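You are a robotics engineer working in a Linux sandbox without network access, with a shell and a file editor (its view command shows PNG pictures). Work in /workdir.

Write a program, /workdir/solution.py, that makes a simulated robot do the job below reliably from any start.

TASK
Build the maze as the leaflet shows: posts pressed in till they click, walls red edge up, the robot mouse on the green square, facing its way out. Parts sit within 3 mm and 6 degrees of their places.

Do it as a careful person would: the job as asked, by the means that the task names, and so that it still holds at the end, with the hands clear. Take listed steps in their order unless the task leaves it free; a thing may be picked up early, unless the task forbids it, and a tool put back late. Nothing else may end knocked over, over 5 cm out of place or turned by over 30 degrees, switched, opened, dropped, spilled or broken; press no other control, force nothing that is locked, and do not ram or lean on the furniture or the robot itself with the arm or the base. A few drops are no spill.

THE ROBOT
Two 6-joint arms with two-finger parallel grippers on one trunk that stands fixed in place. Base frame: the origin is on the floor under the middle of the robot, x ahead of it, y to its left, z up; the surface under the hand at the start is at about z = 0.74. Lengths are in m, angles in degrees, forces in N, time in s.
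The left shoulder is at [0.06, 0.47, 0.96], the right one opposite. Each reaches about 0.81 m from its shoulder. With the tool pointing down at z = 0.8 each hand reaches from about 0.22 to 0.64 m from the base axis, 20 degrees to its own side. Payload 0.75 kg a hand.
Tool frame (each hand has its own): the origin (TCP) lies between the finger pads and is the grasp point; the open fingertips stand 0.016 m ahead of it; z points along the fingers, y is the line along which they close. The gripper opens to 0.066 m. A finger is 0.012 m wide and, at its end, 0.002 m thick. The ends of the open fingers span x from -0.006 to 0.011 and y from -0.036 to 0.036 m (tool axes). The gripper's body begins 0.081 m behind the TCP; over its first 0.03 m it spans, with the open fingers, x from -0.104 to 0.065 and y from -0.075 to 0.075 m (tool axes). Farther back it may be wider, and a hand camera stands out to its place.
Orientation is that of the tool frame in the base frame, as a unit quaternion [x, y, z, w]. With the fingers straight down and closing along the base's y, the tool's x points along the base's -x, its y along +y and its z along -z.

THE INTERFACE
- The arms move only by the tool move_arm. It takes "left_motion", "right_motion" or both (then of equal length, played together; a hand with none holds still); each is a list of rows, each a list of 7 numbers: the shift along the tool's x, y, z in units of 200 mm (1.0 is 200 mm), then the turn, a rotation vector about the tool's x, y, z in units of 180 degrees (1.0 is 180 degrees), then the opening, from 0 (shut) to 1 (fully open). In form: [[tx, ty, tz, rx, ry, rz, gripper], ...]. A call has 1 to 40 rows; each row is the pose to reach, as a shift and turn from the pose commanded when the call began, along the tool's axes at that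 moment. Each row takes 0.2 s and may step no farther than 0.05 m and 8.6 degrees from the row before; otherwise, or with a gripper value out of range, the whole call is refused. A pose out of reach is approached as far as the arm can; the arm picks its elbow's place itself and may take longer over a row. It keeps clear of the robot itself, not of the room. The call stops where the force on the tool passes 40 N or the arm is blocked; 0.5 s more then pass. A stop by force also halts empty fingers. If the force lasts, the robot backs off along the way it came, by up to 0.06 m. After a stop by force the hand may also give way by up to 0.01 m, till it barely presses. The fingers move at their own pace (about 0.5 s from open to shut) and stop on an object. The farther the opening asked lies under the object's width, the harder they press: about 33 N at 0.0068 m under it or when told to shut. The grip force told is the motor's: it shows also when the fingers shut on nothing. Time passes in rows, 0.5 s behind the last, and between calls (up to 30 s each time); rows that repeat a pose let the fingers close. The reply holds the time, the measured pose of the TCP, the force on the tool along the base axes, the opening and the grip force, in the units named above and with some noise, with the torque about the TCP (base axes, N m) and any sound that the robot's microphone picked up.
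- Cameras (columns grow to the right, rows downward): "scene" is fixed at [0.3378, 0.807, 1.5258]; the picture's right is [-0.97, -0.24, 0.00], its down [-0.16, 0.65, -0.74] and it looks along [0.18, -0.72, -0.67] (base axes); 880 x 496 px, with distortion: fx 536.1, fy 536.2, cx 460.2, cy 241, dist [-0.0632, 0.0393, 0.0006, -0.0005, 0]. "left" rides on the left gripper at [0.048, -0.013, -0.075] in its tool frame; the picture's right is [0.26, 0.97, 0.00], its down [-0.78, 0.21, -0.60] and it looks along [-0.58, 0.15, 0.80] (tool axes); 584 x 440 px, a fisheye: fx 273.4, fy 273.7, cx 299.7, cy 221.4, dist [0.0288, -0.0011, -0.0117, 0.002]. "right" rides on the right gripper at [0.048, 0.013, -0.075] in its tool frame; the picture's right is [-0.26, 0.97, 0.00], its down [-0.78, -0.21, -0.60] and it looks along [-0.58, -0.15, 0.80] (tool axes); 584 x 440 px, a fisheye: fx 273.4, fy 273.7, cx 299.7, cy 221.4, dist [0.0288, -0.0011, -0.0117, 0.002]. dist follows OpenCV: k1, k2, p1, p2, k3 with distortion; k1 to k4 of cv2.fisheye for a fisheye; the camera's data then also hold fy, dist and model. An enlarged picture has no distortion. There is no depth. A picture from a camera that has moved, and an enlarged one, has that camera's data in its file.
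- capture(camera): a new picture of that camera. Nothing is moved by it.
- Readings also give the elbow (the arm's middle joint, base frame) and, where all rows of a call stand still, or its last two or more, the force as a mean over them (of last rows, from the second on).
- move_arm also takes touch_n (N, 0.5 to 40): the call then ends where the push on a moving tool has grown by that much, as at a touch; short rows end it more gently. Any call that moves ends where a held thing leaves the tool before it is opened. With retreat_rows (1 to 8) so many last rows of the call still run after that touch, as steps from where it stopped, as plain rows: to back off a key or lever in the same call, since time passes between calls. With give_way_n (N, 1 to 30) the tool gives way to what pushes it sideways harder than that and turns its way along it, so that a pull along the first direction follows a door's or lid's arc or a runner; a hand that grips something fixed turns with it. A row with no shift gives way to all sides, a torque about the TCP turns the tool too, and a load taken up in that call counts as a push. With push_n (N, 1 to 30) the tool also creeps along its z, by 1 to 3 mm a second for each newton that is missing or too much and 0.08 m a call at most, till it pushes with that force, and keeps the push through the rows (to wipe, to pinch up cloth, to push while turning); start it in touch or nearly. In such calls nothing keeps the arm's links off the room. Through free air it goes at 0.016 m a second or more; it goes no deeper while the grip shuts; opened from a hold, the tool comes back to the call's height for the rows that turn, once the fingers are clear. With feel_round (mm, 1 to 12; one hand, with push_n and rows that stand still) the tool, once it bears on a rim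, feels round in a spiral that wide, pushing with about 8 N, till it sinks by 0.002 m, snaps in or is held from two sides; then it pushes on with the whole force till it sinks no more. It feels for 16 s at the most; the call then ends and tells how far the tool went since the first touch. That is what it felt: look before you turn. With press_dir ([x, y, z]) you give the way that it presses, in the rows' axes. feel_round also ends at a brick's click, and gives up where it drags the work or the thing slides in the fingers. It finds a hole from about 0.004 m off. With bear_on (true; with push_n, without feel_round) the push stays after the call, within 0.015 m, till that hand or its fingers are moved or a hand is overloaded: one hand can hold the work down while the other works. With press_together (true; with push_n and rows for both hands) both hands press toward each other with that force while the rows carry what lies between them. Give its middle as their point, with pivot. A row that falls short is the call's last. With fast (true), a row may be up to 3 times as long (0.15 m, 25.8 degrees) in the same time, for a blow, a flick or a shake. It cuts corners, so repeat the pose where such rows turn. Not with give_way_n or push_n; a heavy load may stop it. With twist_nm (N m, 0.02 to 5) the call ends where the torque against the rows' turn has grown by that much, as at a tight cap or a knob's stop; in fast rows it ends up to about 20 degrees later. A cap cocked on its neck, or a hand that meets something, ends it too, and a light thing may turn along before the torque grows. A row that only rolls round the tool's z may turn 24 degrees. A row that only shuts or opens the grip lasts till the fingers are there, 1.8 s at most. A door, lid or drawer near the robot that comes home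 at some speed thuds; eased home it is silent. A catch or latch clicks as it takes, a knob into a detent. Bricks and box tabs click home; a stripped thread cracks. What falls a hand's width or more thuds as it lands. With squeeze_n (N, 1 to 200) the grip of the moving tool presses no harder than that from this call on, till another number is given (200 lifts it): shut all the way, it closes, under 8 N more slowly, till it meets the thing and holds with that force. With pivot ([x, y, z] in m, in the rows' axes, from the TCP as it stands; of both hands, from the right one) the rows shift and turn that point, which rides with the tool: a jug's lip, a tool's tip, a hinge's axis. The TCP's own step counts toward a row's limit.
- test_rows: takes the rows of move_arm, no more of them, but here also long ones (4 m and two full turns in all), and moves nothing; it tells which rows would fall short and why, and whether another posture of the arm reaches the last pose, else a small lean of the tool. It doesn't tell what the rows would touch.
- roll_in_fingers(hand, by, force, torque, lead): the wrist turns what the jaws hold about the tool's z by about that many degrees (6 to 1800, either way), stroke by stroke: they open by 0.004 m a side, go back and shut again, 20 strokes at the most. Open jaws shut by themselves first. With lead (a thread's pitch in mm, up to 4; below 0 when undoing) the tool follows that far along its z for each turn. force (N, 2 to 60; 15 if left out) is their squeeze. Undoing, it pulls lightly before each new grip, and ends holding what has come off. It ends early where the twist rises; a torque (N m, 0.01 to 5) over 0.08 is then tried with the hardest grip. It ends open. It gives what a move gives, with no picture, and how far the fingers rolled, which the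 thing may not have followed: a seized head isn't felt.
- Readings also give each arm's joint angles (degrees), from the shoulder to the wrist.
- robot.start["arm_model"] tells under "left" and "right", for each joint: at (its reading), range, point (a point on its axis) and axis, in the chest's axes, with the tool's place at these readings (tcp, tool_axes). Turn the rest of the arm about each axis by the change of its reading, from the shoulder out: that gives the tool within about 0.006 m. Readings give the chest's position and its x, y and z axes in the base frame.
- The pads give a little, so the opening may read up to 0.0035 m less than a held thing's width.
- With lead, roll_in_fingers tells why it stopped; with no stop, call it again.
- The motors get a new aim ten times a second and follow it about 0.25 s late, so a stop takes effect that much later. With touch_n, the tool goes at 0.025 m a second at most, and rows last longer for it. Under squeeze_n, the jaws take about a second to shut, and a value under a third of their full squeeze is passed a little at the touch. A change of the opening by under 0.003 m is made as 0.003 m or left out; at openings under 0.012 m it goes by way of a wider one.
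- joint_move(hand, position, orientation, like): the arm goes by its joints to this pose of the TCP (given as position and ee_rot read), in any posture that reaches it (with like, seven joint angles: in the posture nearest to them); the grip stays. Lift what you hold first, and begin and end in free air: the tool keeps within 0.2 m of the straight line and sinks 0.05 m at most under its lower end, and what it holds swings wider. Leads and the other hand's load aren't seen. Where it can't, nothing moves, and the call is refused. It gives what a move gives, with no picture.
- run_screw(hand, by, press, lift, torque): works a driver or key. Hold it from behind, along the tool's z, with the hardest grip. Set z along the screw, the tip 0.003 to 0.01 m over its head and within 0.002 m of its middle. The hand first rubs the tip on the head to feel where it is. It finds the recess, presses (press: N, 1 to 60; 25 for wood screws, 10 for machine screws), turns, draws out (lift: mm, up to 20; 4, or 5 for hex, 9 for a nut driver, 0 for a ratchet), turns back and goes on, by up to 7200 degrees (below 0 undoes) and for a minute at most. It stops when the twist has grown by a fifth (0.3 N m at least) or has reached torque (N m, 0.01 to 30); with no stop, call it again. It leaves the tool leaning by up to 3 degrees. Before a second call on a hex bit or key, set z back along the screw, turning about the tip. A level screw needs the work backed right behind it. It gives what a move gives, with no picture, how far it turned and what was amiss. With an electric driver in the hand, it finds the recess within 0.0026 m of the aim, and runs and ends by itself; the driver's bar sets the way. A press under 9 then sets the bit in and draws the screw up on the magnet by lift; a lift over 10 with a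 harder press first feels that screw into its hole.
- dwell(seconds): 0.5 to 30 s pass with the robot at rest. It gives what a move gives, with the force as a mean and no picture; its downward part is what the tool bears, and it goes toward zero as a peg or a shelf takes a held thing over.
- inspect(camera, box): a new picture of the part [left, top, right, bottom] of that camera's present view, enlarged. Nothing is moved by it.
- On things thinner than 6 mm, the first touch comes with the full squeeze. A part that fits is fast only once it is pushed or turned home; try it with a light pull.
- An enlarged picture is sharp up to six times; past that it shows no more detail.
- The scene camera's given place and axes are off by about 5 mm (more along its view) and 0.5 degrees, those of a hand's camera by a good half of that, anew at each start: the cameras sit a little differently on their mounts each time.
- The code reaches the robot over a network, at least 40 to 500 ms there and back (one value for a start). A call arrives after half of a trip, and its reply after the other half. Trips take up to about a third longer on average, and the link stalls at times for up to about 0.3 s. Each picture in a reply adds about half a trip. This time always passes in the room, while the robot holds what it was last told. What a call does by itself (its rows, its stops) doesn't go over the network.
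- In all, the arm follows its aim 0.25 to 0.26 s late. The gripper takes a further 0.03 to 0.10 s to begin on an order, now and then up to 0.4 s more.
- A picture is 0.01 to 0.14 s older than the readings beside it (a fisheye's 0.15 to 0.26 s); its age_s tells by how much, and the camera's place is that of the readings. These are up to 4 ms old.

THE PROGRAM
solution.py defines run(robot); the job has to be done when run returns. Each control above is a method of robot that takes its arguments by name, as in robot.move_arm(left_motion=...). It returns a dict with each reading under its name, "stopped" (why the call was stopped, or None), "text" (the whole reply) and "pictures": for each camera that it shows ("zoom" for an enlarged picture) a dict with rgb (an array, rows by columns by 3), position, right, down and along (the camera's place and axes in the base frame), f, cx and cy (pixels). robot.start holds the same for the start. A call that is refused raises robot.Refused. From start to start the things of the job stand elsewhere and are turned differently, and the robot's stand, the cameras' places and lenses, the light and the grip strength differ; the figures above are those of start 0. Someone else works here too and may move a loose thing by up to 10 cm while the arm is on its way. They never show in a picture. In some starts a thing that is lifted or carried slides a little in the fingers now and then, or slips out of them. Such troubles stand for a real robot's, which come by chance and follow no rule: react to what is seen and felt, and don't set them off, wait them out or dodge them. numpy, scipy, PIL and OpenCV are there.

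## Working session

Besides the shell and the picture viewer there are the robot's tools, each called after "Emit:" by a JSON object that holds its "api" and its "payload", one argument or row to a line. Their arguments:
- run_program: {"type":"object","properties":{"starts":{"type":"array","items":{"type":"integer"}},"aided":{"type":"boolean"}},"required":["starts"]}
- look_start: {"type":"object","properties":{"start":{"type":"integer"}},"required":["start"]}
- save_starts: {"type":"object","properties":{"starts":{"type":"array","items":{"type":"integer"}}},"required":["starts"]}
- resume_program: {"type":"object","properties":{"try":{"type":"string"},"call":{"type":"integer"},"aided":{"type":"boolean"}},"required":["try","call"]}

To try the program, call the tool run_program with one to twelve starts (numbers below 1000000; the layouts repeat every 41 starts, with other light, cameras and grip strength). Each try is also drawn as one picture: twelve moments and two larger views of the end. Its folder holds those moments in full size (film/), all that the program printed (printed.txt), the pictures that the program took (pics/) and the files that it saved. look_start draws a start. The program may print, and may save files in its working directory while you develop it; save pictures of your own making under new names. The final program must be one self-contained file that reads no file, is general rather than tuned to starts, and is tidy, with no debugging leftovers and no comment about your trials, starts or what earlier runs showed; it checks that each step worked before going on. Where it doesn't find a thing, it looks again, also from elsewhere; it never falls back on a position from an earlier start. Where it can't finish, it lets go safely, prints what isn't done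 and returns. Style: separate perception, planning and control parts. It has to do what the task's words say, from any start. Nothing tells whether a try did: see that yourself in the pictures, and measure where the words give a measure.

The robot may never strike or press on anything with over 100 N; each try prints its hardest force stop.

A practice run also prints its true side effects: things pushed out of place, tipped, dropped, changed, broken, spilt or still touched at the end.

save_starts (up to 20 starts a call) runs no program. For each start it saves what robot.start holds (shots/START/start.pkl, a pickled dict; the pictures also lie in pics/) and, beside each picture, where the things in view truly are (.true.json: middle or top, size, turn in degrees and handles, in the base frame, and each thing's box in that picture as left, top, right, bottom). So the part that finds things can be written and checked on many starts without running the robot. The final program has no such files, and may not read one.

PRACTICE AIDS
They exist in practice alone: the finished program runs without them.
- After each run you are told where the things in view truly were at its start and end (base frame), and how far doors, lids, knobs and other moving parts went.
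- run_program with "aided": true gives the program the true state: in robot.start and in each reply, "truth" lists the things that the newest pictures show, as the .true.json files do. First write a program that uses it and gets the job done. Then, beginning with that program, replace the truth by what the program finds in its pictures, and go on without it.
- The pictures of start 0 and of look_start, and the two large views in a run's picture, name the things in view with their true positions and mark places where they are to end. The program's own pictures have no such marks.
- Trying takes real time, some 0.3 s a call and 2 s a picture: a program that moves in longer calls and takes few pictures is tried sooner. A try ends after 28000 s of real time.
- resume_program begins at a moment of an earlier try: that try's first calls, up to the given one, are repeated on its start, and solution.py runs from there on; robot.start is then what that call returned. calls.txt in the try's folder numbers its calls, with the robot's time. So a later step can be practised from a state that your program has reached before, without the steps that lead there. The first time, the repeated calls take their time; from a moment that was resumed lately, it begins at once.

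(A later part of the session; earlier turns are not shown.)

View /workdir/pics/leaf.png

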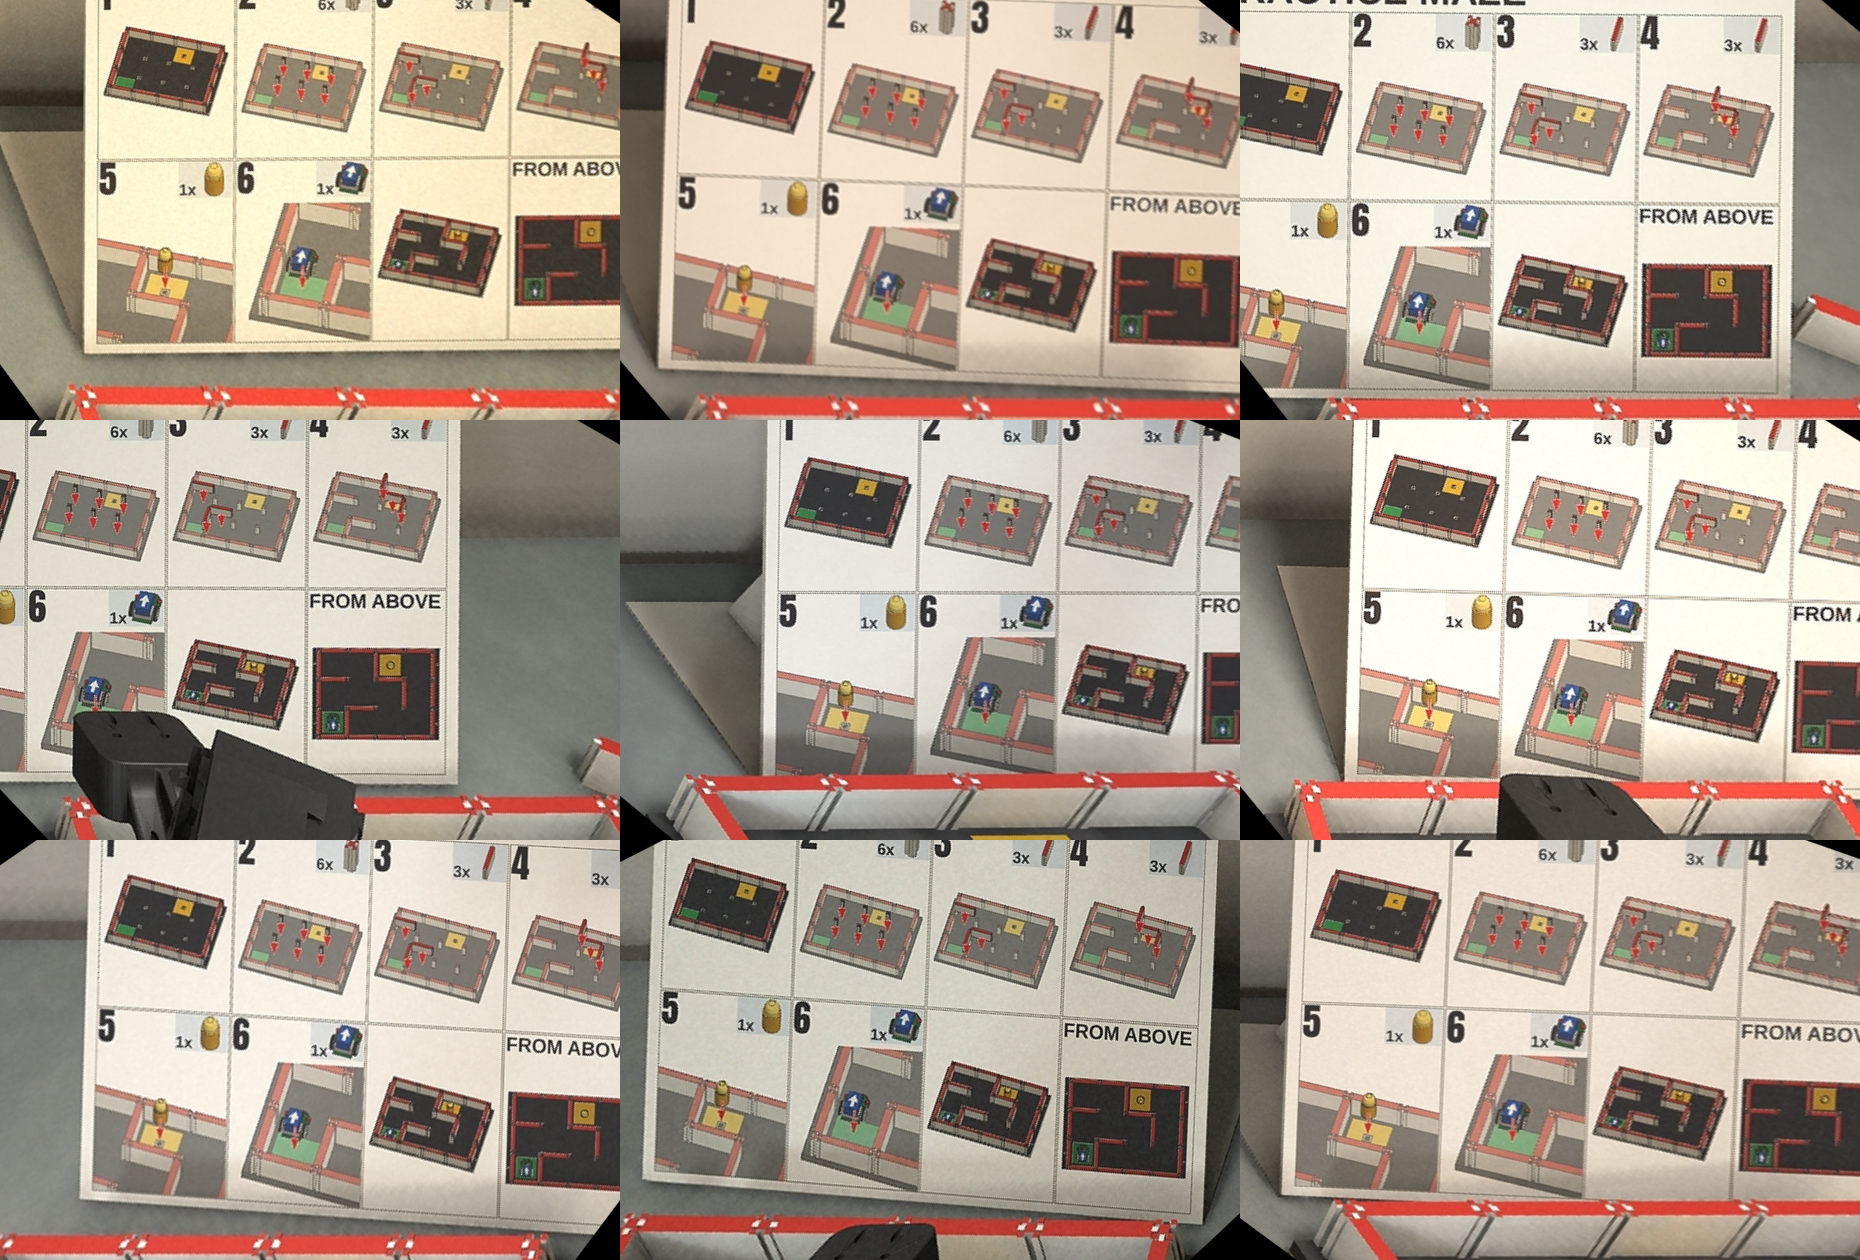

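```bash
cd /workdir; cat > dev/kit.py <<'E'
import numpy as np, cv2, pickle, os, time
from scipy.spatial.transform import Rotation as Rot
def T_(R=np.eye(3),p=(0,0,0)):
    T=np.eye(4);T[:3,:3]=R;T[:3,3]=p;return T
def rv(v): return Rot.from_rotvec(v).as_matrix()
DOWN=np.diag([-1.,1,-1])
def down(x,y,z,yaw=0,pitch=0):
    return T_(rv([0,0,np.radians(yaw)])@rv([0,np.radians(pitch),0])@DOWN,[x,y,z])
def read(r,h): return T_(Rot.from_quat(r[h+'_ee_rot']).as_matrix(),r[h+'_position'])
class Log:
    def __init__(s,robot):
        s.r=robot;s.start=robot.start;s.Refused=robot.Refused;s.f=open('log.pkl','wb');s.n=0
        s.put('start',{},robot.start)
    def put(s,name,kw,r):
        d=dict(r)
        if 'pictures' in d: d['pictures']={k:{a:b for a,b in v.items() if a!='rgb'} for k,v in d['pictures'].items()}
        pickle.dump((name,kw,d),s.f);s.f.flush()
    def note(s,**kw): s.put('note',kw,{})
    def __getattr__(s,name):
        def f(**kw):
            r=getattr(s.r,name)(**kw);s.n+=1;s.put(name,kw,r);return r
        return f
def load(d):
    out=[]
    with open(d+'/log.pkl','rb') as f:
        while True:
            try: out.append(pickle.load(f))
            except EOFError: return out
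class Kin:
    def __init__(s,m):
        k=[0,1,3,4,5,6]
        s.q0=np.radians(m['at'])[k];s.p=np.array(m['point'])[k]+[0,0,0.96];a=np.array(m['axis'])[k];s.a=a/np.linalg.norm(a,axis=1)[:,None]
        u,_,v=np.linalg.svd(np.array(m['tool_axes']).T)
        s.M=T_(u@v,np.array(m['tcp'])+[0,0,0.96])
    def fk(s,q,jac=False):
        T=np.eye(4);A=[];P=[]
        for i in range(6):
            A.append(T[:3,:3]@s.a[i]);P.append(T[:3,:3]@s.p[i]+T[:3,3])
            R=rv(s.a[i]*(q[i]-s.q0[i]));T=T@T_(R,s.p[i]-R@s.p[i])
        T=T@s.M
        if not jac: return T
        A=np.array(A);return T,np.vstack([np.cross(A,T[:3,3]-np.array(P)).T,A.T])
    def ik(s,T,q):
        q=np.array(q,float)
        for _ in range(50):
            F,J=s.fk(q,True)
            e=np.r_[T[:3,3]-F[:3,3],Rot.from_matrix(T[:3,:3]@F[:3,:3].T).as_rotvec()]
            if np.abs(e).max()<1e-7:break
            d=np.linalg.solve(J.T@J+1e-6*np.eye(6),J.T@e);q+=d*min(1,0.3/np.abs(d).max())
        return q
def qread(r,h): return np.radians(r[h+'_joint angles'])[[0,1,3,4,5,6]]
class Arm:
    def __init__(s,robot,h):
        s.robot=robot;s.h=h;s.cmd=read(robot.start,h);s.cmd[:3,:3]=DOWN;s.g=1;s.last=robot.start;s.kin=Kin(robot.start['arm_model'][h])
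    def row(s,T,g):
        D=np.linalg.inv(s.cmd)@T
        return [*(D[:3,3]/0.2),*(Rot.from_matrix(D[:3,:3]).as_rotvec()/np.pi),g]
    def path(s,Ts,g=None,**kw):
        if g is not None: s.g=g
        s.last=s.robot.move_arm(**{s.h+'_motion':[[float(v) for v in s.row(T,s.g)] for T in Ts]},**kw);s.cmd=Ts[-1].copy();return s.last
    def go(s,T,g=None,step=0.03,hold=1,**kw):
        w=Rot.from_matrix(s.cmd[:3,:3].T@T[:3,:3]).as_rotvec();d=T[:3,3]-s.cmd[:3,3]
        n=int(max(np.linalg.norm(d)/step,np.linalg.norm(w)/np.radians(8)))+1
        return s.path([T_(s.cmd[:3,:3]@rv(w*k/n),s.cmd[:3,3]+d*k/n) for k in range(1,n+1)]+[T]*hold,g,**kw)
E
cat > solution.py <<'E'
import sys,os; sys.path.insert(0,'/workdir/dev')
from kit import *
def run(robot):
    print(os.getcwd())
    robot=Log(robot)
    L=Arm(robot,'left');R=Arm(robot,'right')
    R.go(down(0.45,-0.28,0.93));L.go(down(0.48,0.30,0.93))
    robot.capture(camera='scene')
    robot.inspect(camera='scene',box=[335,170,535,330])
    robot.inspect(camera='scene',box=[345,250,445,330])
    robot.inspect(camera='scene',box=[430,250,530,330])
    robot.inspect(camera='scene',box=[345,170,445,250])
    robot.inspect(camera='scene',box=[440,170,540,250])
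    def shots(h,boxes):
        robot.capture(camera=h)
        for b in boxes: robot.inspect(camera=h,box=b)
    shots('left',[[150,70,450,370]]);shots('right',[[150,70,450,370]])
    L.go(down(0.455,0.275,0.83));shots('left',[[200,100,400,300],[250,130,350,230]])
    L.go(down(0.645,0.265,0.84));shots('left',[[200,100,400,300]])
    L.go(down(0.603,0.413,0.82));shots('left',[[200,100,400,300]])
    L.go(down(0.603,0.413,0.9));L.go(down(0.49,0.09,0.9));shots('left',[[150,70,450,370]])
    L.go(down(0.49,0.09,0.82));shots('left',[[200,100,400,300],[250,130,350,230]])
    R.go(down(0.395,-0.229,0.82,-70));shots('right',[[150,20,450,320],[250,30,350,130]])
    L.go(down(0.49,0.09,0.9))
E
```

```text
(no output)
```

Emit:
{"api": "run_program", "payload": {
  "starts": [0],
  "aided": true
}}

```text
start 0: the program ran to its end; ended at 23 s after 35 calls; force stops 0; side effects: none; picture: runs/005_start0/film.png
truly, at the start (base frame, m): maze wall middle [0.344, -0.26, 0.76], turned -89.0 degrees; maze wall middle [0.395, -0.229, 0.76], turned -70.0 degrees; maze wall middle [0.472, -0.284, 0.76], turned -82.0 degrees; maze wall middle [0.537, -0.32, 0.76], turned -111.0 degrees; maze wall middle [0.61, -0.316, 0.76], turned -99.0 degrees; maze wall middle [0.704, -0.334, 0.76], turned -105.0 degrees; goal beacon middle [0.645, 0.265, 0.77], turned 90.0 degrees; robot mouse middle [0.603, 0.413, 0.756], turned -50.0 degrees; maze post middle [0.455, 0.325, 0.768], turned -90.0 degrees; maze post middle [0.505, 0.325, 0.768], turned -90.0 degrees; maze post middle [0.555, 0.325, 0.768], turned -90.0 degrees; maze post middle [0.455, 0.275, 0.768], turned -90.0 degrees; maze post middle [0.505, 0.275, 0.768], turned -90.0 degrees; maze post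 middle [0.555, 0.275, 0.768], turned -90.0 degrees
truly, at the end (base frame, m): maze wall middle [0.344, -0.26, 0.76], turned -89.0 degrees; maze wall middle [0.395, -0.229, 0.76], turned -70.0 degrees; maze wall middle [0.472, -0.284, 0.76], turned -82.0 degrees; maze wall middle [0.537, -0.32, 0.76], turned -111.0 degrees; maze wall middle [0.61, -0.316, 0.76], turned -99.0 degrees; maze wall middle [0.704, -0.334, 0.76], turned -105.0 degrees; goal beacon middle [0.645, 0.265, 0.77], turned 90.0 degrees; robot mouse middle [0.603, 0.413, 0.756], turned -50.0 degrees; maze post middle [0.455, 0.325, 0.768], turned -90.0 degrees; maze post middle [0.505, 0.325, 0.768], turned -90.0 degrees; maze post middle [0.555, 0.325, 0.768], turned -90.0 degrees; maze post middle [0.455, 0.275, 0.768], turned -90.0 degrees; maze post middle [0.505, 0.275, 0.768], turned -90.0 degrees; maze post middle [0.555, 0.275, 0.768], turned -90.0 degrees; leaflet middle [0.85, 0.022, 0.873], turned -93.0 degrees
/workdir/runs/005_start0
```

```bash
cd /workdir; cat > dev/sheet.py <<'E'
import sys,cv2,numpy as np,glob
# sheet.py dir cols size n1 n2 ...
d=sys.argv[1];cols=int(sys.argv[2]);S=int(sys.argv[3]);ims=[]
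for n in sys.argv[4:]:
    for f in sorted(glob.glob(f'{d}/pics/{int(n):03d}_*.png') if n.isdigit() else glob.glob(f'{d}/{n}')):
        im=cv2.imread(f);k=S/im.shape[1];im=cv2.resize(im,None,fx=k,fy=k,interpolation=cv2.INTER_AREA)
        cv2.putText(im,f.split('/')[-1][:-4],(3,14),0,0.5,(0,255,255),1);ims.append(im)
H=max(i.shape[0] for i in ims);ims=[np.pad(i,((0,H-i.shape[0]),(0,S-i.shape[1]),(0,0))) for i in ims]
while len(ims)%cols: ims.append(ims[0]*0)
cv2.imwrite('/workdir/pics/sheet.png',np.vstack([np.hstack(ims[j:j+cols]) for j in range(0,len(ims),cols)]))
E
ls runs/005_start0/pics/*.png | xargs -n1 basename | tr '\n' ' '; python3 dev/sheet.py runs/005_start0 3 584 7 8 9 10 11 12 13 15 17
```

```text
000_left.png 000_right.png 000_scene.png 003_scene.png 004_zoom.png 005_zoom.png 006_zoom.png 007_zoom.png 008_zoom.png 009_left.png 010_zoom.png 011_right.png 012_zoom.png 014_left.png 015_zoom.png 016_zoom.png 018_left.png 019_zoom.png 022_left.png 023_zoom.png 027_left.png 028_zoom.png 030_left.png 031_zoom.png 032_zoom.png 034_right.png 035_zoom.png 036_zoom.png 
```

View /workdir/pics/sheet.png

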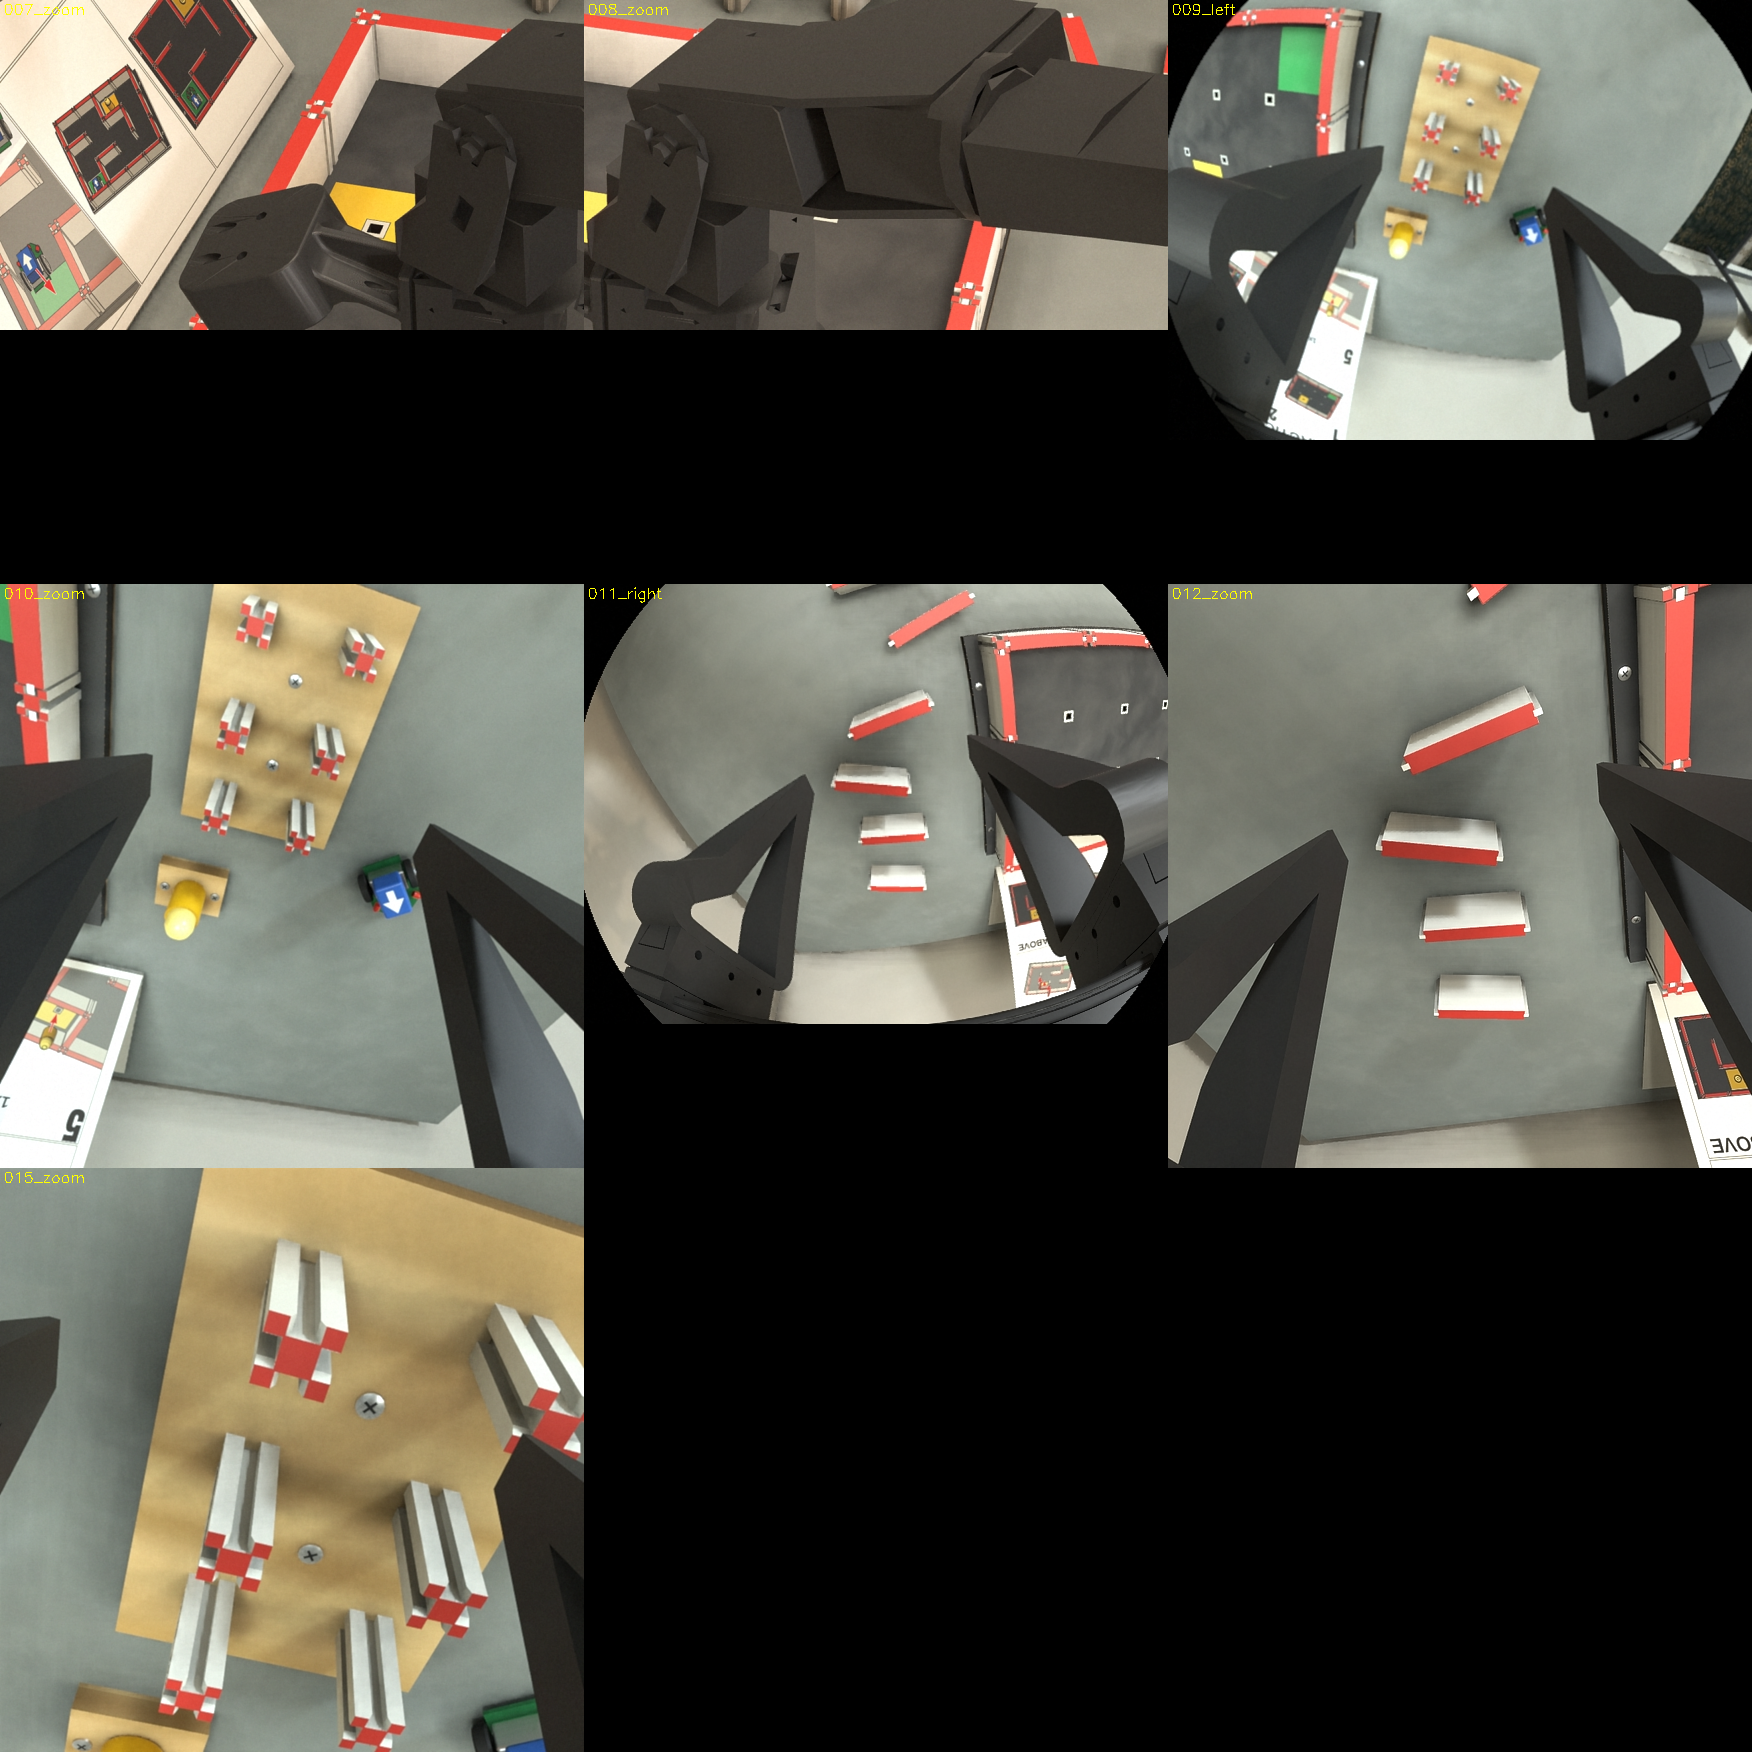

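```bash
cd /workdir; python3 dev/sheet.py runs/005_start0 3 584 16 19 23 28 31 32 34 35 36
```

```text
(no output)
```

View /workdir/pics/sheet.png

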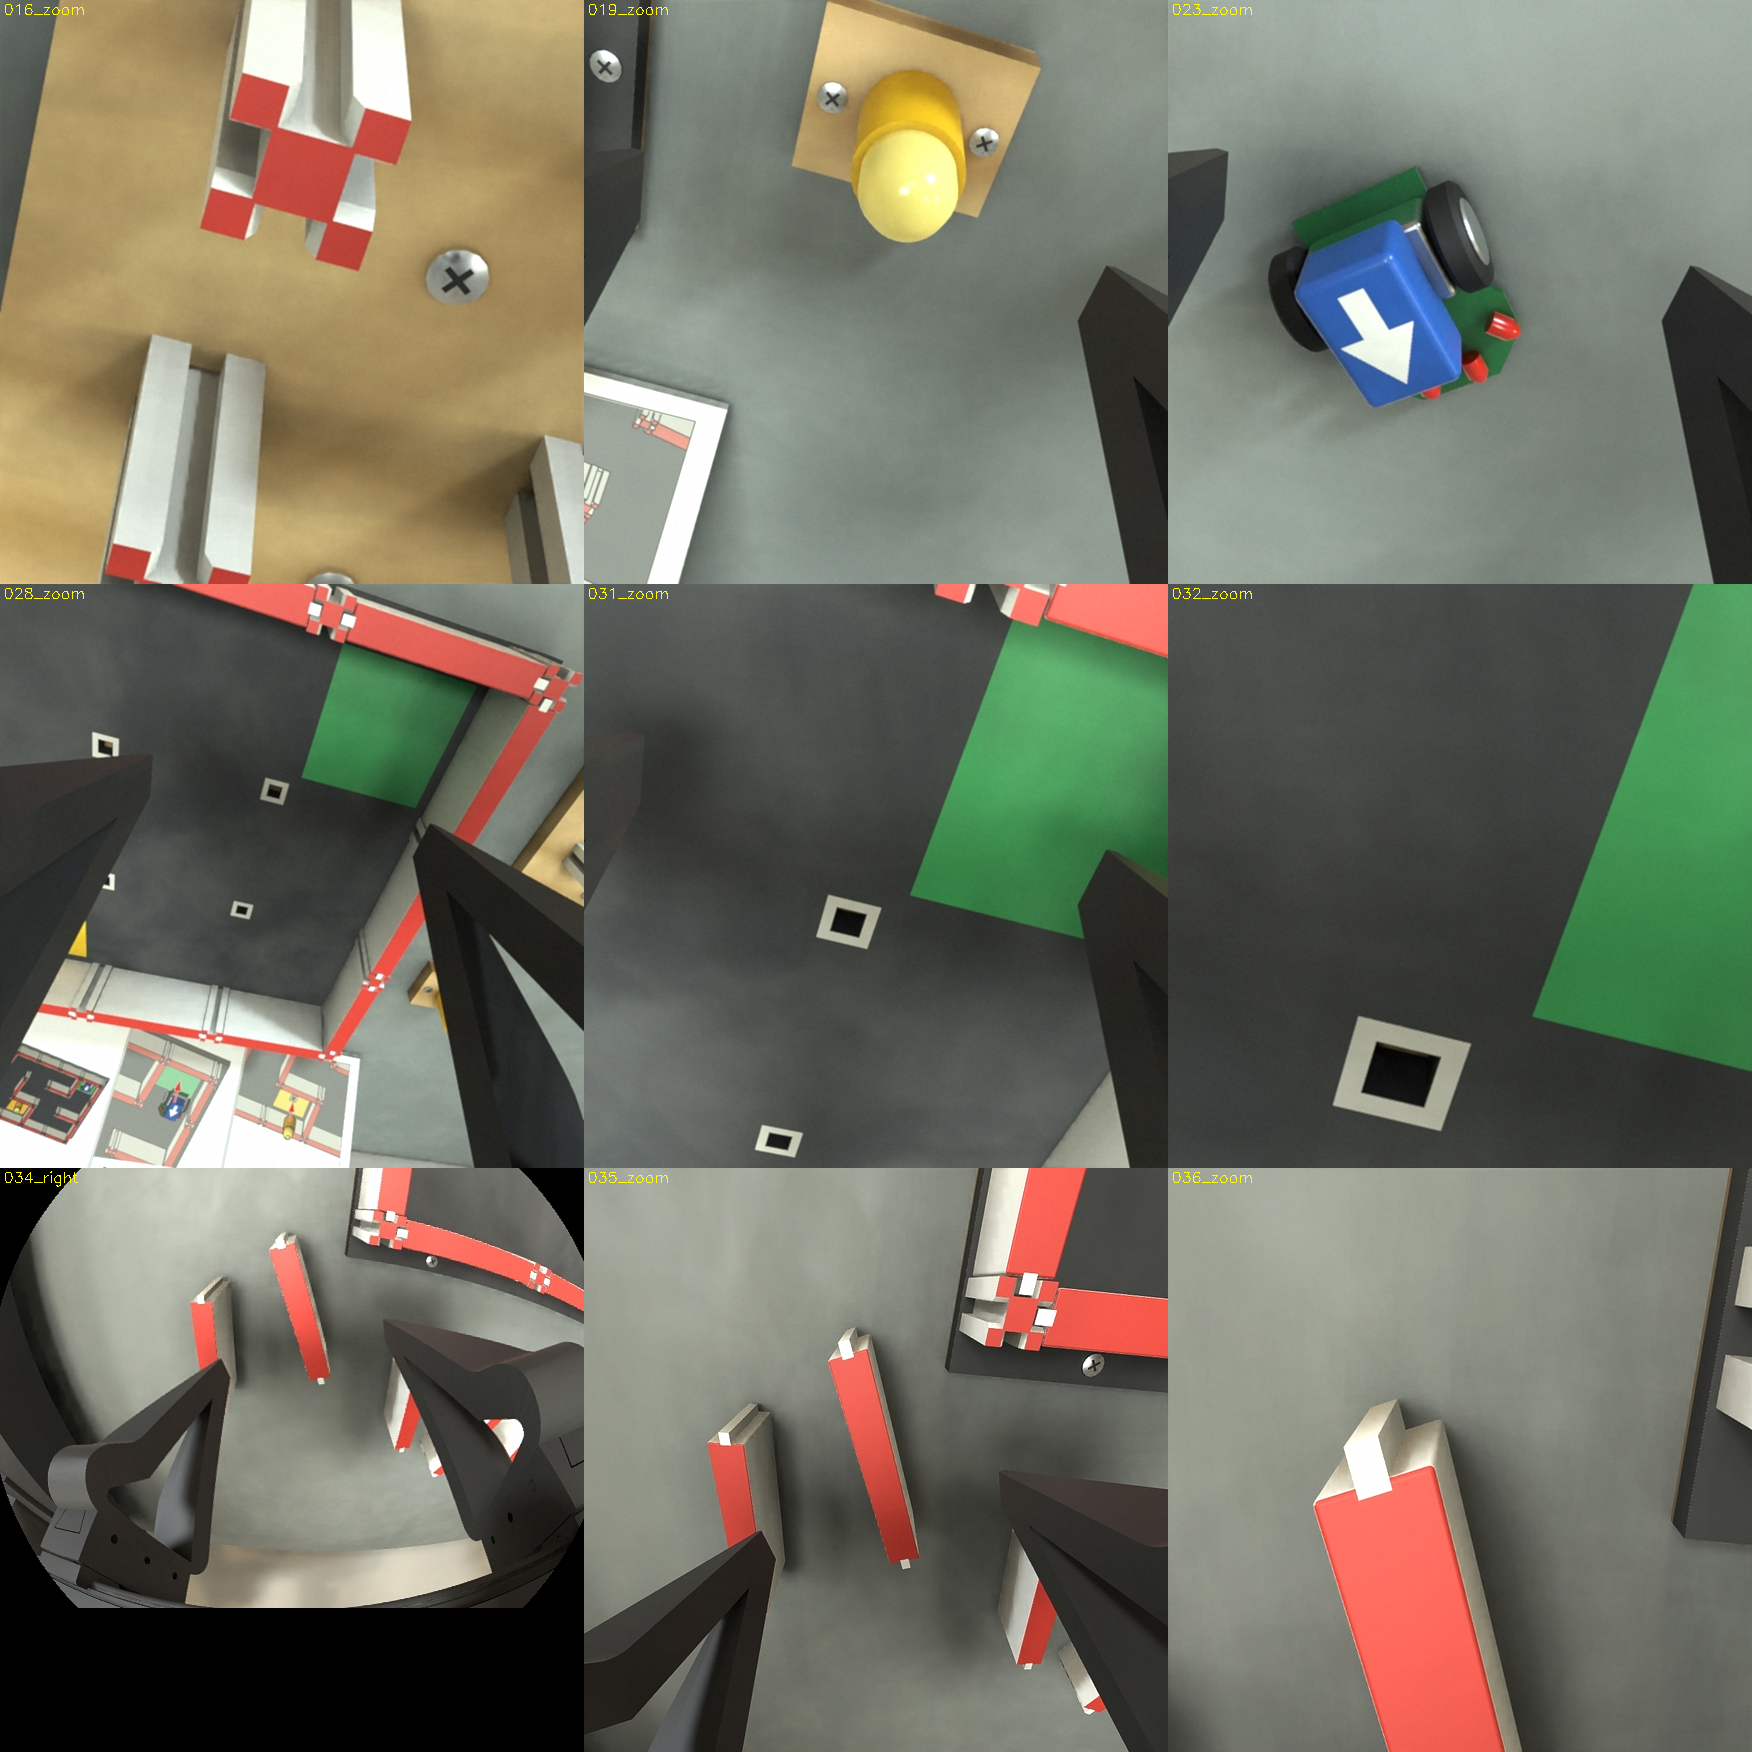

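```bash
cd /workdir; cat > dev/t1.py <<'E'
import cv2,numpy as np,json
from scipy.optimize import least_squares
from kit import *
c=json.load(open('/workdir/runs/003_start0/pics/002_zoom.json'));c3=json.load(open('/workdir/runs/003_start0/pics/003_zoom.json'))
def proj(c,P,x):
    d=(np.array(P)-np.array(c['position'])-x[:3])@rv(x[3:6])
    X,y,z=d@c['right'],d@c['down'],d@c['along']
    return np.stack([c['cx']+c['f']*X/z,c['cy']+c['f']*y/z],-1)
holes={(1,1):(500,336),(1,2):(367,313),(2,1):(532,243),(2,2):(406,223),(3,1):(559,160),(3,2):(440,143),(2.5,2.5):(363,172)}
tops={(0,0):(609,423),(0,1):(464,399),(0,2):(320,372),(0,3):(181,346),(1,3):(232,246),(2,3):(277,161),(3,3):(319,83),(4,3):(357,14),(4,2):(469,30),(4,1):(586,46),(4,0):(704,63),(3,0):(686,137),(2,0):(665,221),(1,0):(640,316)}
posts={(0.455,0.325):(602,245),(0.505,0.325):(499,222),(0.555,0.325):(397,202),(0.455,0.275):(627,158),(0.505,0.275):(527,139),(0.555,0.275):(430,120)}
def res(x):
    X,Y,p,zf,zt,yaw=x[6:]
    n=lambda i,j,z:np.array([X,Y,0])+rv([0,0,yaw])@[(j-1.5)*p,(2-i)*p,z]
    r=[proj(c,n(*k,zf),x)-v for k,v in holes.items()]+[proj(c,n(*k,zt),x)-v for k,v in tops.items()]+[proj(c3,[*k,0.792],x)-v for k,v in posts.items()]
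    return np.r_[np.ravel(r),x[:3]/0.005,x[3:6]/0.009]
s=least_squares(res,[0]*6+[0.55,0,0.09,0.752,0.792,0]);print(s.x.round(4),np.abs(s.fun).max())
E
python3 dev/t1.py
```

```text
[-5.300e-03  2.900e-03  6.200e-03  2.800e-03 -5.900e-03  8.000e-04
  3.858e-01  6.210e-01  2.090e-02  1.350e+00  1.359e+00  3.000e-04] 2.9148046184997156
```

```bash
cd /workdir; sed -i 's/x\[3:6\]\/0.009\]/x[3:6]\/0.009,(p-0.09)*1e5]/' dev/t1.py; python3 dev/t1.py; python3 - <<'E'
import json,glob
for f in sorted(glob.glob('/workdir/runs/005_start0/pics/0[13]*zoom.json')):
    c=json.load(open(f));print(f[-13:],c['f'],c['cx'],c['cy'],c['along'])
E
```

```text
[-5.300e-03  2.900e-03  6.200e-03  2.800e-03 -5.900e-03  8.000e-04
  5.619e-01 -2.700e-03  9.000e-02  7.490e-01  7.880e-01  3.000e-04] 2.914804950887401
010_zoom.json 429.3 291.0 295.2 [0.5553, 0.1649, -0.8152]
012_zoom.json 429.3 291.0 295.2 [0.5632, -0.1572, -0.8112]
015_zoom.json 716.2 291.0 358.8 [0.5681, 0.1575, -0.8078]
016_zoom.json 1525.8 290.0 534.4 [0.568, 0.1575, -0.8078]
019_zoom.json 716.2 291.0 358.8 [0.5375, 0.1701, -0.8259]
031_zoom.json 716.2 291.0 358.8 [0.5677, 0.1572, -0.8081]
032_zoom.json 1525.8 290.0 534.4 [0.5677, 0.1573, -0.8081]
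035_zoom.json 385.9 291.1 407.3 [0.0528, -0.5981, -0.7996]
036_zoom.json 1187.4 290.2 994.6 [0.0527, -0.5982, -0.7996]
```

```bash
cd /workdir; cat > dev/eng.py <<'E'
import numpy as np, cv2, json
from kit import *
class View:
    def __init__(s,p):
        s.rgb=p['rgb'];s.img=p['rgb'].astype(np.float32);s.f=np.array([p['f'],p.get('fy',p['f'])]);s.c=np.array([p['cx'],p['cy']])
        s.model=p.get('model');s.k=np.array(p.get('dist',[0]*5))
        u,_,v=np.linalg.svd(np.array([p['right'],p['down'],p['along']]).T)
        s.T=T_(u@v,p['position'])
    def px(s,P):
        if s.model=='fisheye':
            r=np.hypot(P[:,0],P[:,1])+1e-12;t=np.arctan2(r,P[:,2]);t2=t*t;k=s.k
            return s.c+s.f*P[:,:2]*(t*(1+t2*(k[0]+t2*(k[1]+t2*(k[2]+t2*k[3]))))/r)[:,None]
        xy=P[:,:2]/np.maximum(P[:,2:],1e-4)
        if s.model=='radial':
            k=s.k;x,y=xy.T;r2=x*x+y*y;g=1+r2*(k[0]+r2*(k[1]+r2*k[4]))
            xy=np.stack([x*g+2*k[2]*x*y+k[3]*(r2+2*x*x),y*g+k[2]*(r2+2*y*y)+2*k[3]*x*y],1)
        return s.c+s.f*xy
def loadpic(f):
    p=json.load(open(f[:-4]+'.json'));p['rgb']=cv2.imread(f)[:,:,::-1].copy();return p
def ap(T,P): return P@T[:3,:3].T+T[:3,3]
def inv(T): return T_(T[:3,:3].T,-T[:3,:3].T@T[:3,3])
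def ex(x): return T_(rv(x[3:6]),x[:3])
def lg(T): return np.r_[T[:3,3],Rot.from_matrix(T[:3,:3]).as_rotvec()]
RED=(1,-1,0);GREEN=(-1,1,0);WHITE=(0,0.3,0.7);GOLD=(0.5,0.5,-1)
def rect(c,hx,hy,col,n=(3,3),sign=1,tag=0,frac=0.8):
    out=[]
    for ax,h,g,m in((0,hx,hy,n[0]),(1,hy,hx,n[1])):
        for sd in(-1,1):
            for t in (np.arange(m)+0.5)/max(m,1)*2-1:
                P=np.array(c,float);P[ax]+=t*h*frac;P[1-ax]+=sd*g;D=np.eye(3)[ax];N=-sd*sign*np.eye(3)[1-ax]
                out.append([*P,*D,*N,*col,tag])
    return np.array(out).reshape(-1,13)
def hidden(P,eye,boxes):
    d=eye-P;d=np.where(np.abs(d)<1e-9,1e-9,d)
    a=(boxes[None,:,0]-P[:,None])/d[:,None];b=(boxes[None,:,1]-P[:,None])/d[:,None]
    t0=np.minimum(a,b).max(2);t1=np.maximum(a,b).min(2)
    return ((t1>t0)&(t1>0.004)&(t0<1)).any(1)
def search(v,T,E,R,thr=18):
    P=ap(T,E[:,:3]);u=v.px(P);t=v.px(P+1e-4*E[:,3:6]@T[:3,:3].T)-u;i=v.px(P+1e-4*E[:,6:9]@T[:3,:3].T)-u
    t/=np.linalg.norm(t,axis=1)[:,None]+1e-12;n=np.stack([-t[:,1],t[:,0]],1);n*=np.sign((n*i).sum(1))[:,None]
    H,W=v.img.shape[:2]
    ok=(P[:,2]>0.01)&(u>3).all(1)&(u[:,0]<W-4)&(u[:,1]<H-4)
    k=np.arange(-R-3,R+4)
    g=u[:,None,None]+k[None,None,:,None]*n[:,None,None]+np.array([-1.2,0,1.2])[None,:,None,None]*t[:,None,None]
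    g=np.clip(g,-10,2000).astype(np.float32).reshape(len(E),-1,2)
    S=cv2.remap(v.img,g[...,0],g[...,1],cv2.INTER_LINEAR,borderMode=cv2.BORDER_REPLICATE).reshape(len(E),3,-1,3)
    S=np.einsum('nakc,nc->nk',S,E[:,9:12])/3
    G=(S[:,3:-1]-S[:,1:-3])*0.7+0.3*(S[:,4:]-S[:,:-4])
    kk=k[2:-2];pk=(G[:,1:-1]>=G[:,:-2])&(G[:,1:-1]>G[:,2:])
    j=np.argmax(G[:,1:-1]*pk*(1-0.5*(kk[1:-1]/R)**2),1)+1;r=np.arange(len(E));a,b,c=G[r,j-1],G[r,j],G[r,j+1]
    ok&=(b>thr)&(b>=a)&(b>c)
    d=kk[j]+0.5*(a-c)/np.minimum(a-2*b+c,-1e-6)
    return ok,u+d[:,None]*n,n
def fit(v,T,E,boxes=None,radii=(20,12,6,3,3),prior=(0.02,0.1)):
    T0=T.copy();W=np.r_[[1/prior[0]]*3,[1/prior[1]]*3]
    for R in radii:
        ok,m,n=search(v,T,E,R)
        if boxes is not None: ok&=~hidden(E[:,:3],inv(T)[:3,3],boxes)
        m,n,P0=m[ok],n[ok],E[ok,:3]
        for it in range(6):
            P=ap(T,P0);u=v.px(P);r=((u-m)*n).sum(1)
            g=np.stack([((v.px(P+1e-5*e)-u)*n).sum(1)/1e-5 for e in np.eye(3)],1);J=np.hstack([g,np.cross(P,g)])
            sc=max(0.4,R/4*(0.85**it));w=1/(1+(r/sc)**2)**2/sc**2/4
            A=J.T@(J*w[:,None])+np.diag(W**2);T=ex(-np.linalg.solve(A,J.T@(w*r)+W**2*lg(T@inv(T0))))@T
    good=np.abs(r)<1.2
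    return T,np.flatnonzero(ok)[good],m[good],n[good],r[good]
def draw(v,T,E,idx=None,S=1):
    im=cv2.resize(v.rgb[:,:,::-1],None,fx=S,fy=S,interpolation=cv2.INTER_CUBIC);P=ap(T,E[:,:3]);u=v.px(P)
    for i,p in enumerate(u):
        if P[i,2]>0.01 and np.abs(p).max()<2000: cv2.circle(im,tuple(int(x) for x in ((p+0.5)*S-0.5)*16),16,(0,255,0) if idx is None or i in idx else (255,0,255),-1,cv2.LINE_AA,4)
    return im
E
cat > dev/t2.py <<'E'
from eng import *
from scipy.optimize import least_squares
np.set_printoptions(suppress=True,precision=3,linewidth=160)
names='H wallw walll post rib core fo fi green gold'.split()
d0=np.array([40,12,75,14,3.7,6.6,13,7,70,70.])
def node(i,j,z=0): return np.array([(j-1.5)*.09,(2-i)*.09,z])
def model(d):
    H,ww,wl,po,rib,core,fo,fi,gr,go=d/1000;E=[]
    for i in range(5):
        for j in range(4):
            if i in(0,4) or j in(0,3):
                for a in(-1,1):
                    for b in(-1,1): E.append(rect(node(i,j,H)+np.array([a,b,0])*(po-rib)/2,rib/2,rib/2,RED,(1,1),tag=1))
            else: E+=[rect(node(i,j),fo/2,fo/2,WHITE,tag=2),rect(node(i,j),fi/2,fi/2,WHITE,(2,2),-1,tag=3)]
            if i in(0,4) and j<3: E.append(rect(node(i,j+.5,H),wl/2,ww/2,RED,(10,0),frac=0.95))
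            if j in(0,3) and i<4: E.append(rect(node(i+.5,j,H),ww/2,wl/2,RED,(0,10),frac=0.95))
    E+=[rect(node(.5,.5),gr/2,gr/2,GREEN,(10,10),tag=4),rect(node(2.5,2.5),go/2,go/2,GOLD,(10,10),tag=5)]
    return np.vstack(E)
boxes=np.array([[node(a,b)-[.006,.006,0],node(c,d,.04)+[.006,.006,0]] for a,b,c,d in[(0,0,0,3),(4,0,4,3),(4,0,0,0),(4,3,0,3)]])
if __name__=='__main__':
    B=T_(p=[0.565,0,0.752]);E=model(d0);ims=[]
    for f in ['003_start0/pics/002_zoom','005_start0/pics/027_left','005_start0/pics/028_zoom','005_start0/pics/030_left']:
        v=View(loadpic('/workdir/runs/'+f+'.png'));T0=inv(v.T)@B
        T,idx,m,n,r=fit(v,T0,E,boxes,(30,30,20,12,6,3,3))
        e=lg(inv(B)@v.T@T);print(f,len(idx),r.std(),e[:3]*1000,np.degrees(e[3:]));ims.append(draw(v,T,E,idx))
    H=max(i.shape[0] for i in ims);ims=[np.pad(i,((0,H-i.shape[0]),(0,880-i.shape[1]),(0,0))) for i in ims]
    cv2.imwrite('/workdir/pics/sheet.png',np.vstack([np.hstack(ims[:2]),np.hstack(ims[2:])]))
E
cd dev; python3 t2.py
```

```text
003_start0/pics/002_zoom 599 0.28014291589716694 [-3.116 -6.376 -6.772] [-0.24   0.309  0.027]
005_start0/pics/027_left 391 0.382078049373265 [-8.808  9.02  -5.809] [ 1.857  2.368 -0.979]
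005_start0/pics/028_zoom 279 0.3586743636097024 [-8.869  9.464 -5.611] [ 1.929  2.303 -1.008]
005_start0/pics/030_left 287 0.39046803759516086 [-6.298  5.948 -5.963] [ 1.916  2.327 -1.088]
```

View /workdir/pics/sheet.png

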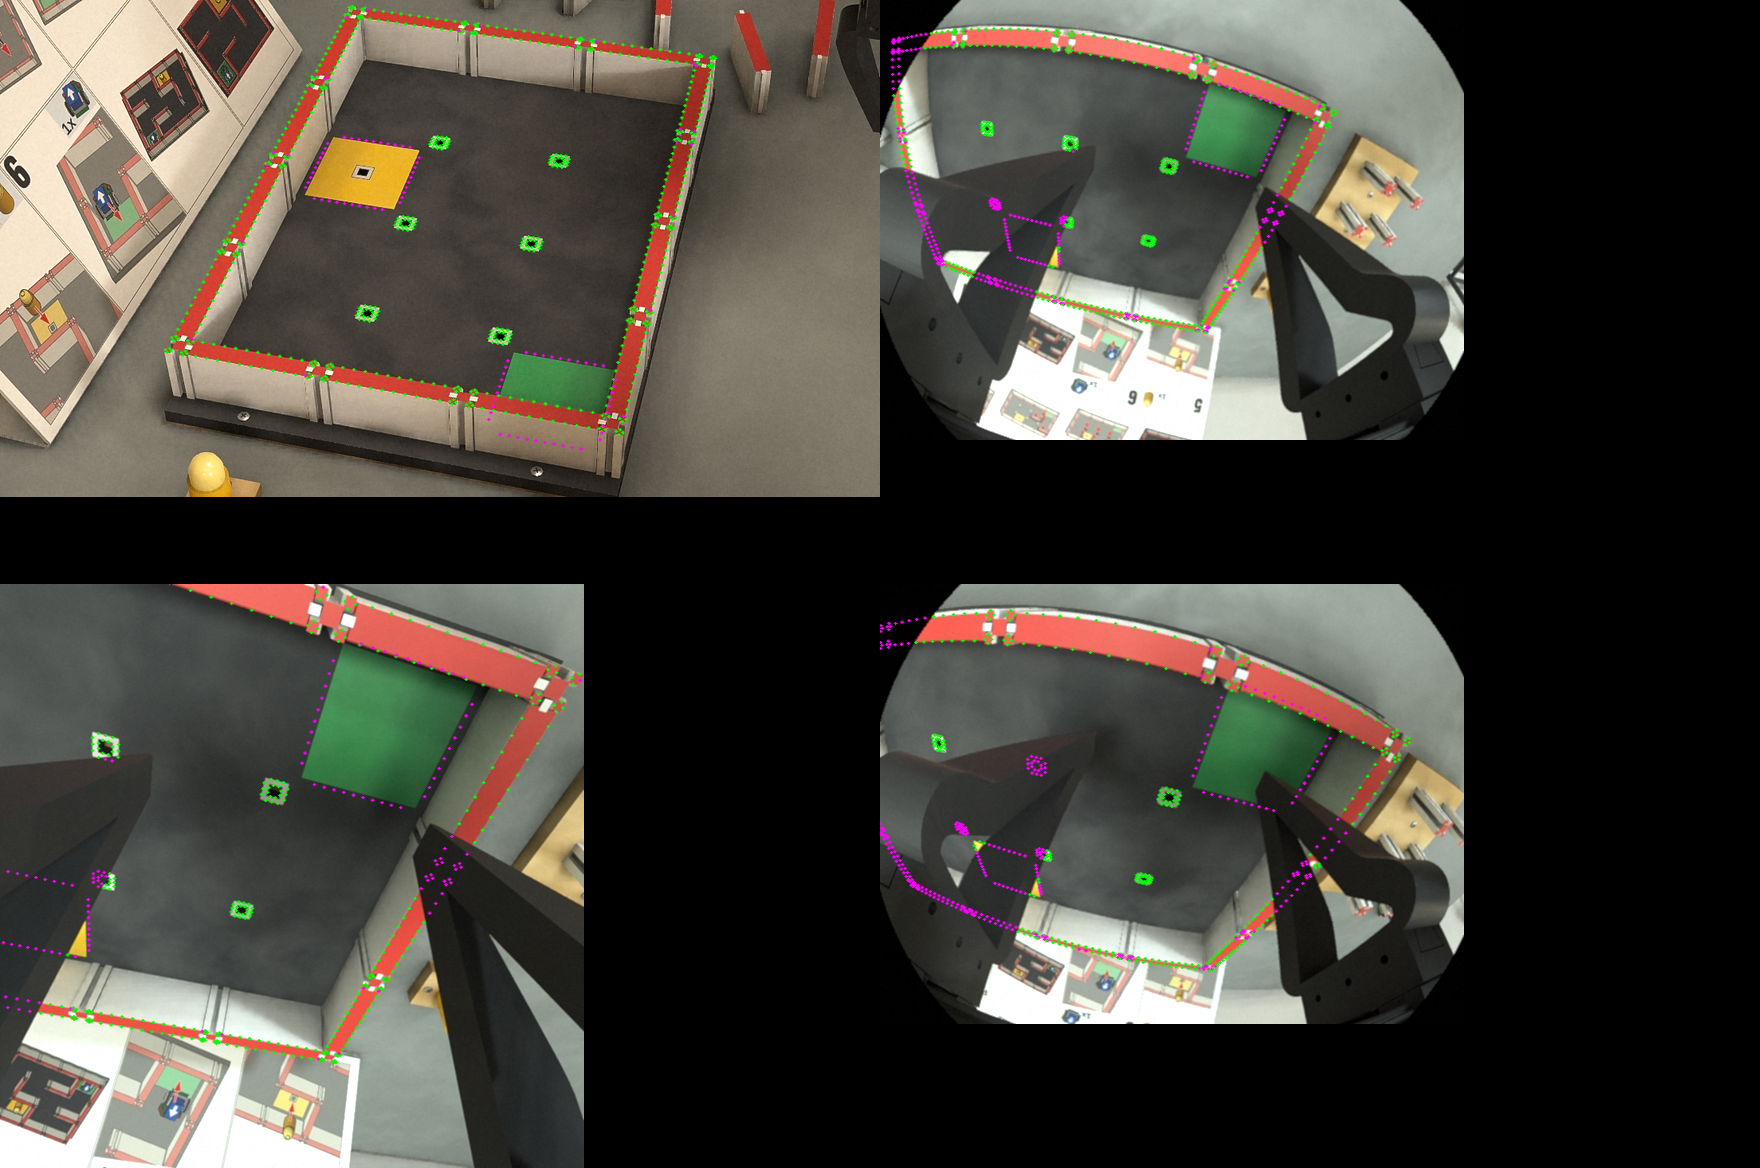

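```bash
cd /workdir; cat > solution.py <<'E'
import sys,os; sys.path.insert(0,'/workdir/dev')
from kit import *
def run(robot):
    robot=Log(robot);rng=np.random.default_rng(0)
    L=Arm(robot,'left');R=Arm(robot,'right')
    for A,O,sg in((L,R,1),(R,L,-1)):
        O.go(down(0.35,-sg*0.35,1.0))
        A.go(down(0.5,0,0.95))
        for k in range(24):
            z=rng.uniform(0.83,0.93)
            A.go(down(rng.uniform(0.42,0.63),sg*rng.uniform(-0.12,0.27),z,rng.choice([0,0,90,-90,45,-45])))
            robot.note(cmd=A.cmd,h=A.h)
            robot.capture(camera=A.h);robot.inspect(camera=A.h,box=[150,30,450,330])
        A.go(down(0.52,0.0,0.85))
        q0=A.kin.ik(A.cmd,qread(A.last,A.h))
        for a in [*np.arange(0,2,.25),*np.arange(2,-2,-.25),*np.arange(-2,0.01,.25)]:
            q=q0+np.radians(a)*np.array([1,-.6,1,1,1,1])
            A.path([A.kin.fk(q)]);robot.note(qc=q,h=A.h);robot.capture(camera=A.h)
        for k in range(4):
            robot.dwell(seconds=3);robot.note(qc=q,h=A.h);robot.capture(camera=A.h)
        A.go(down(0.5,0,0.95))
E
```

```text
(no output)
```

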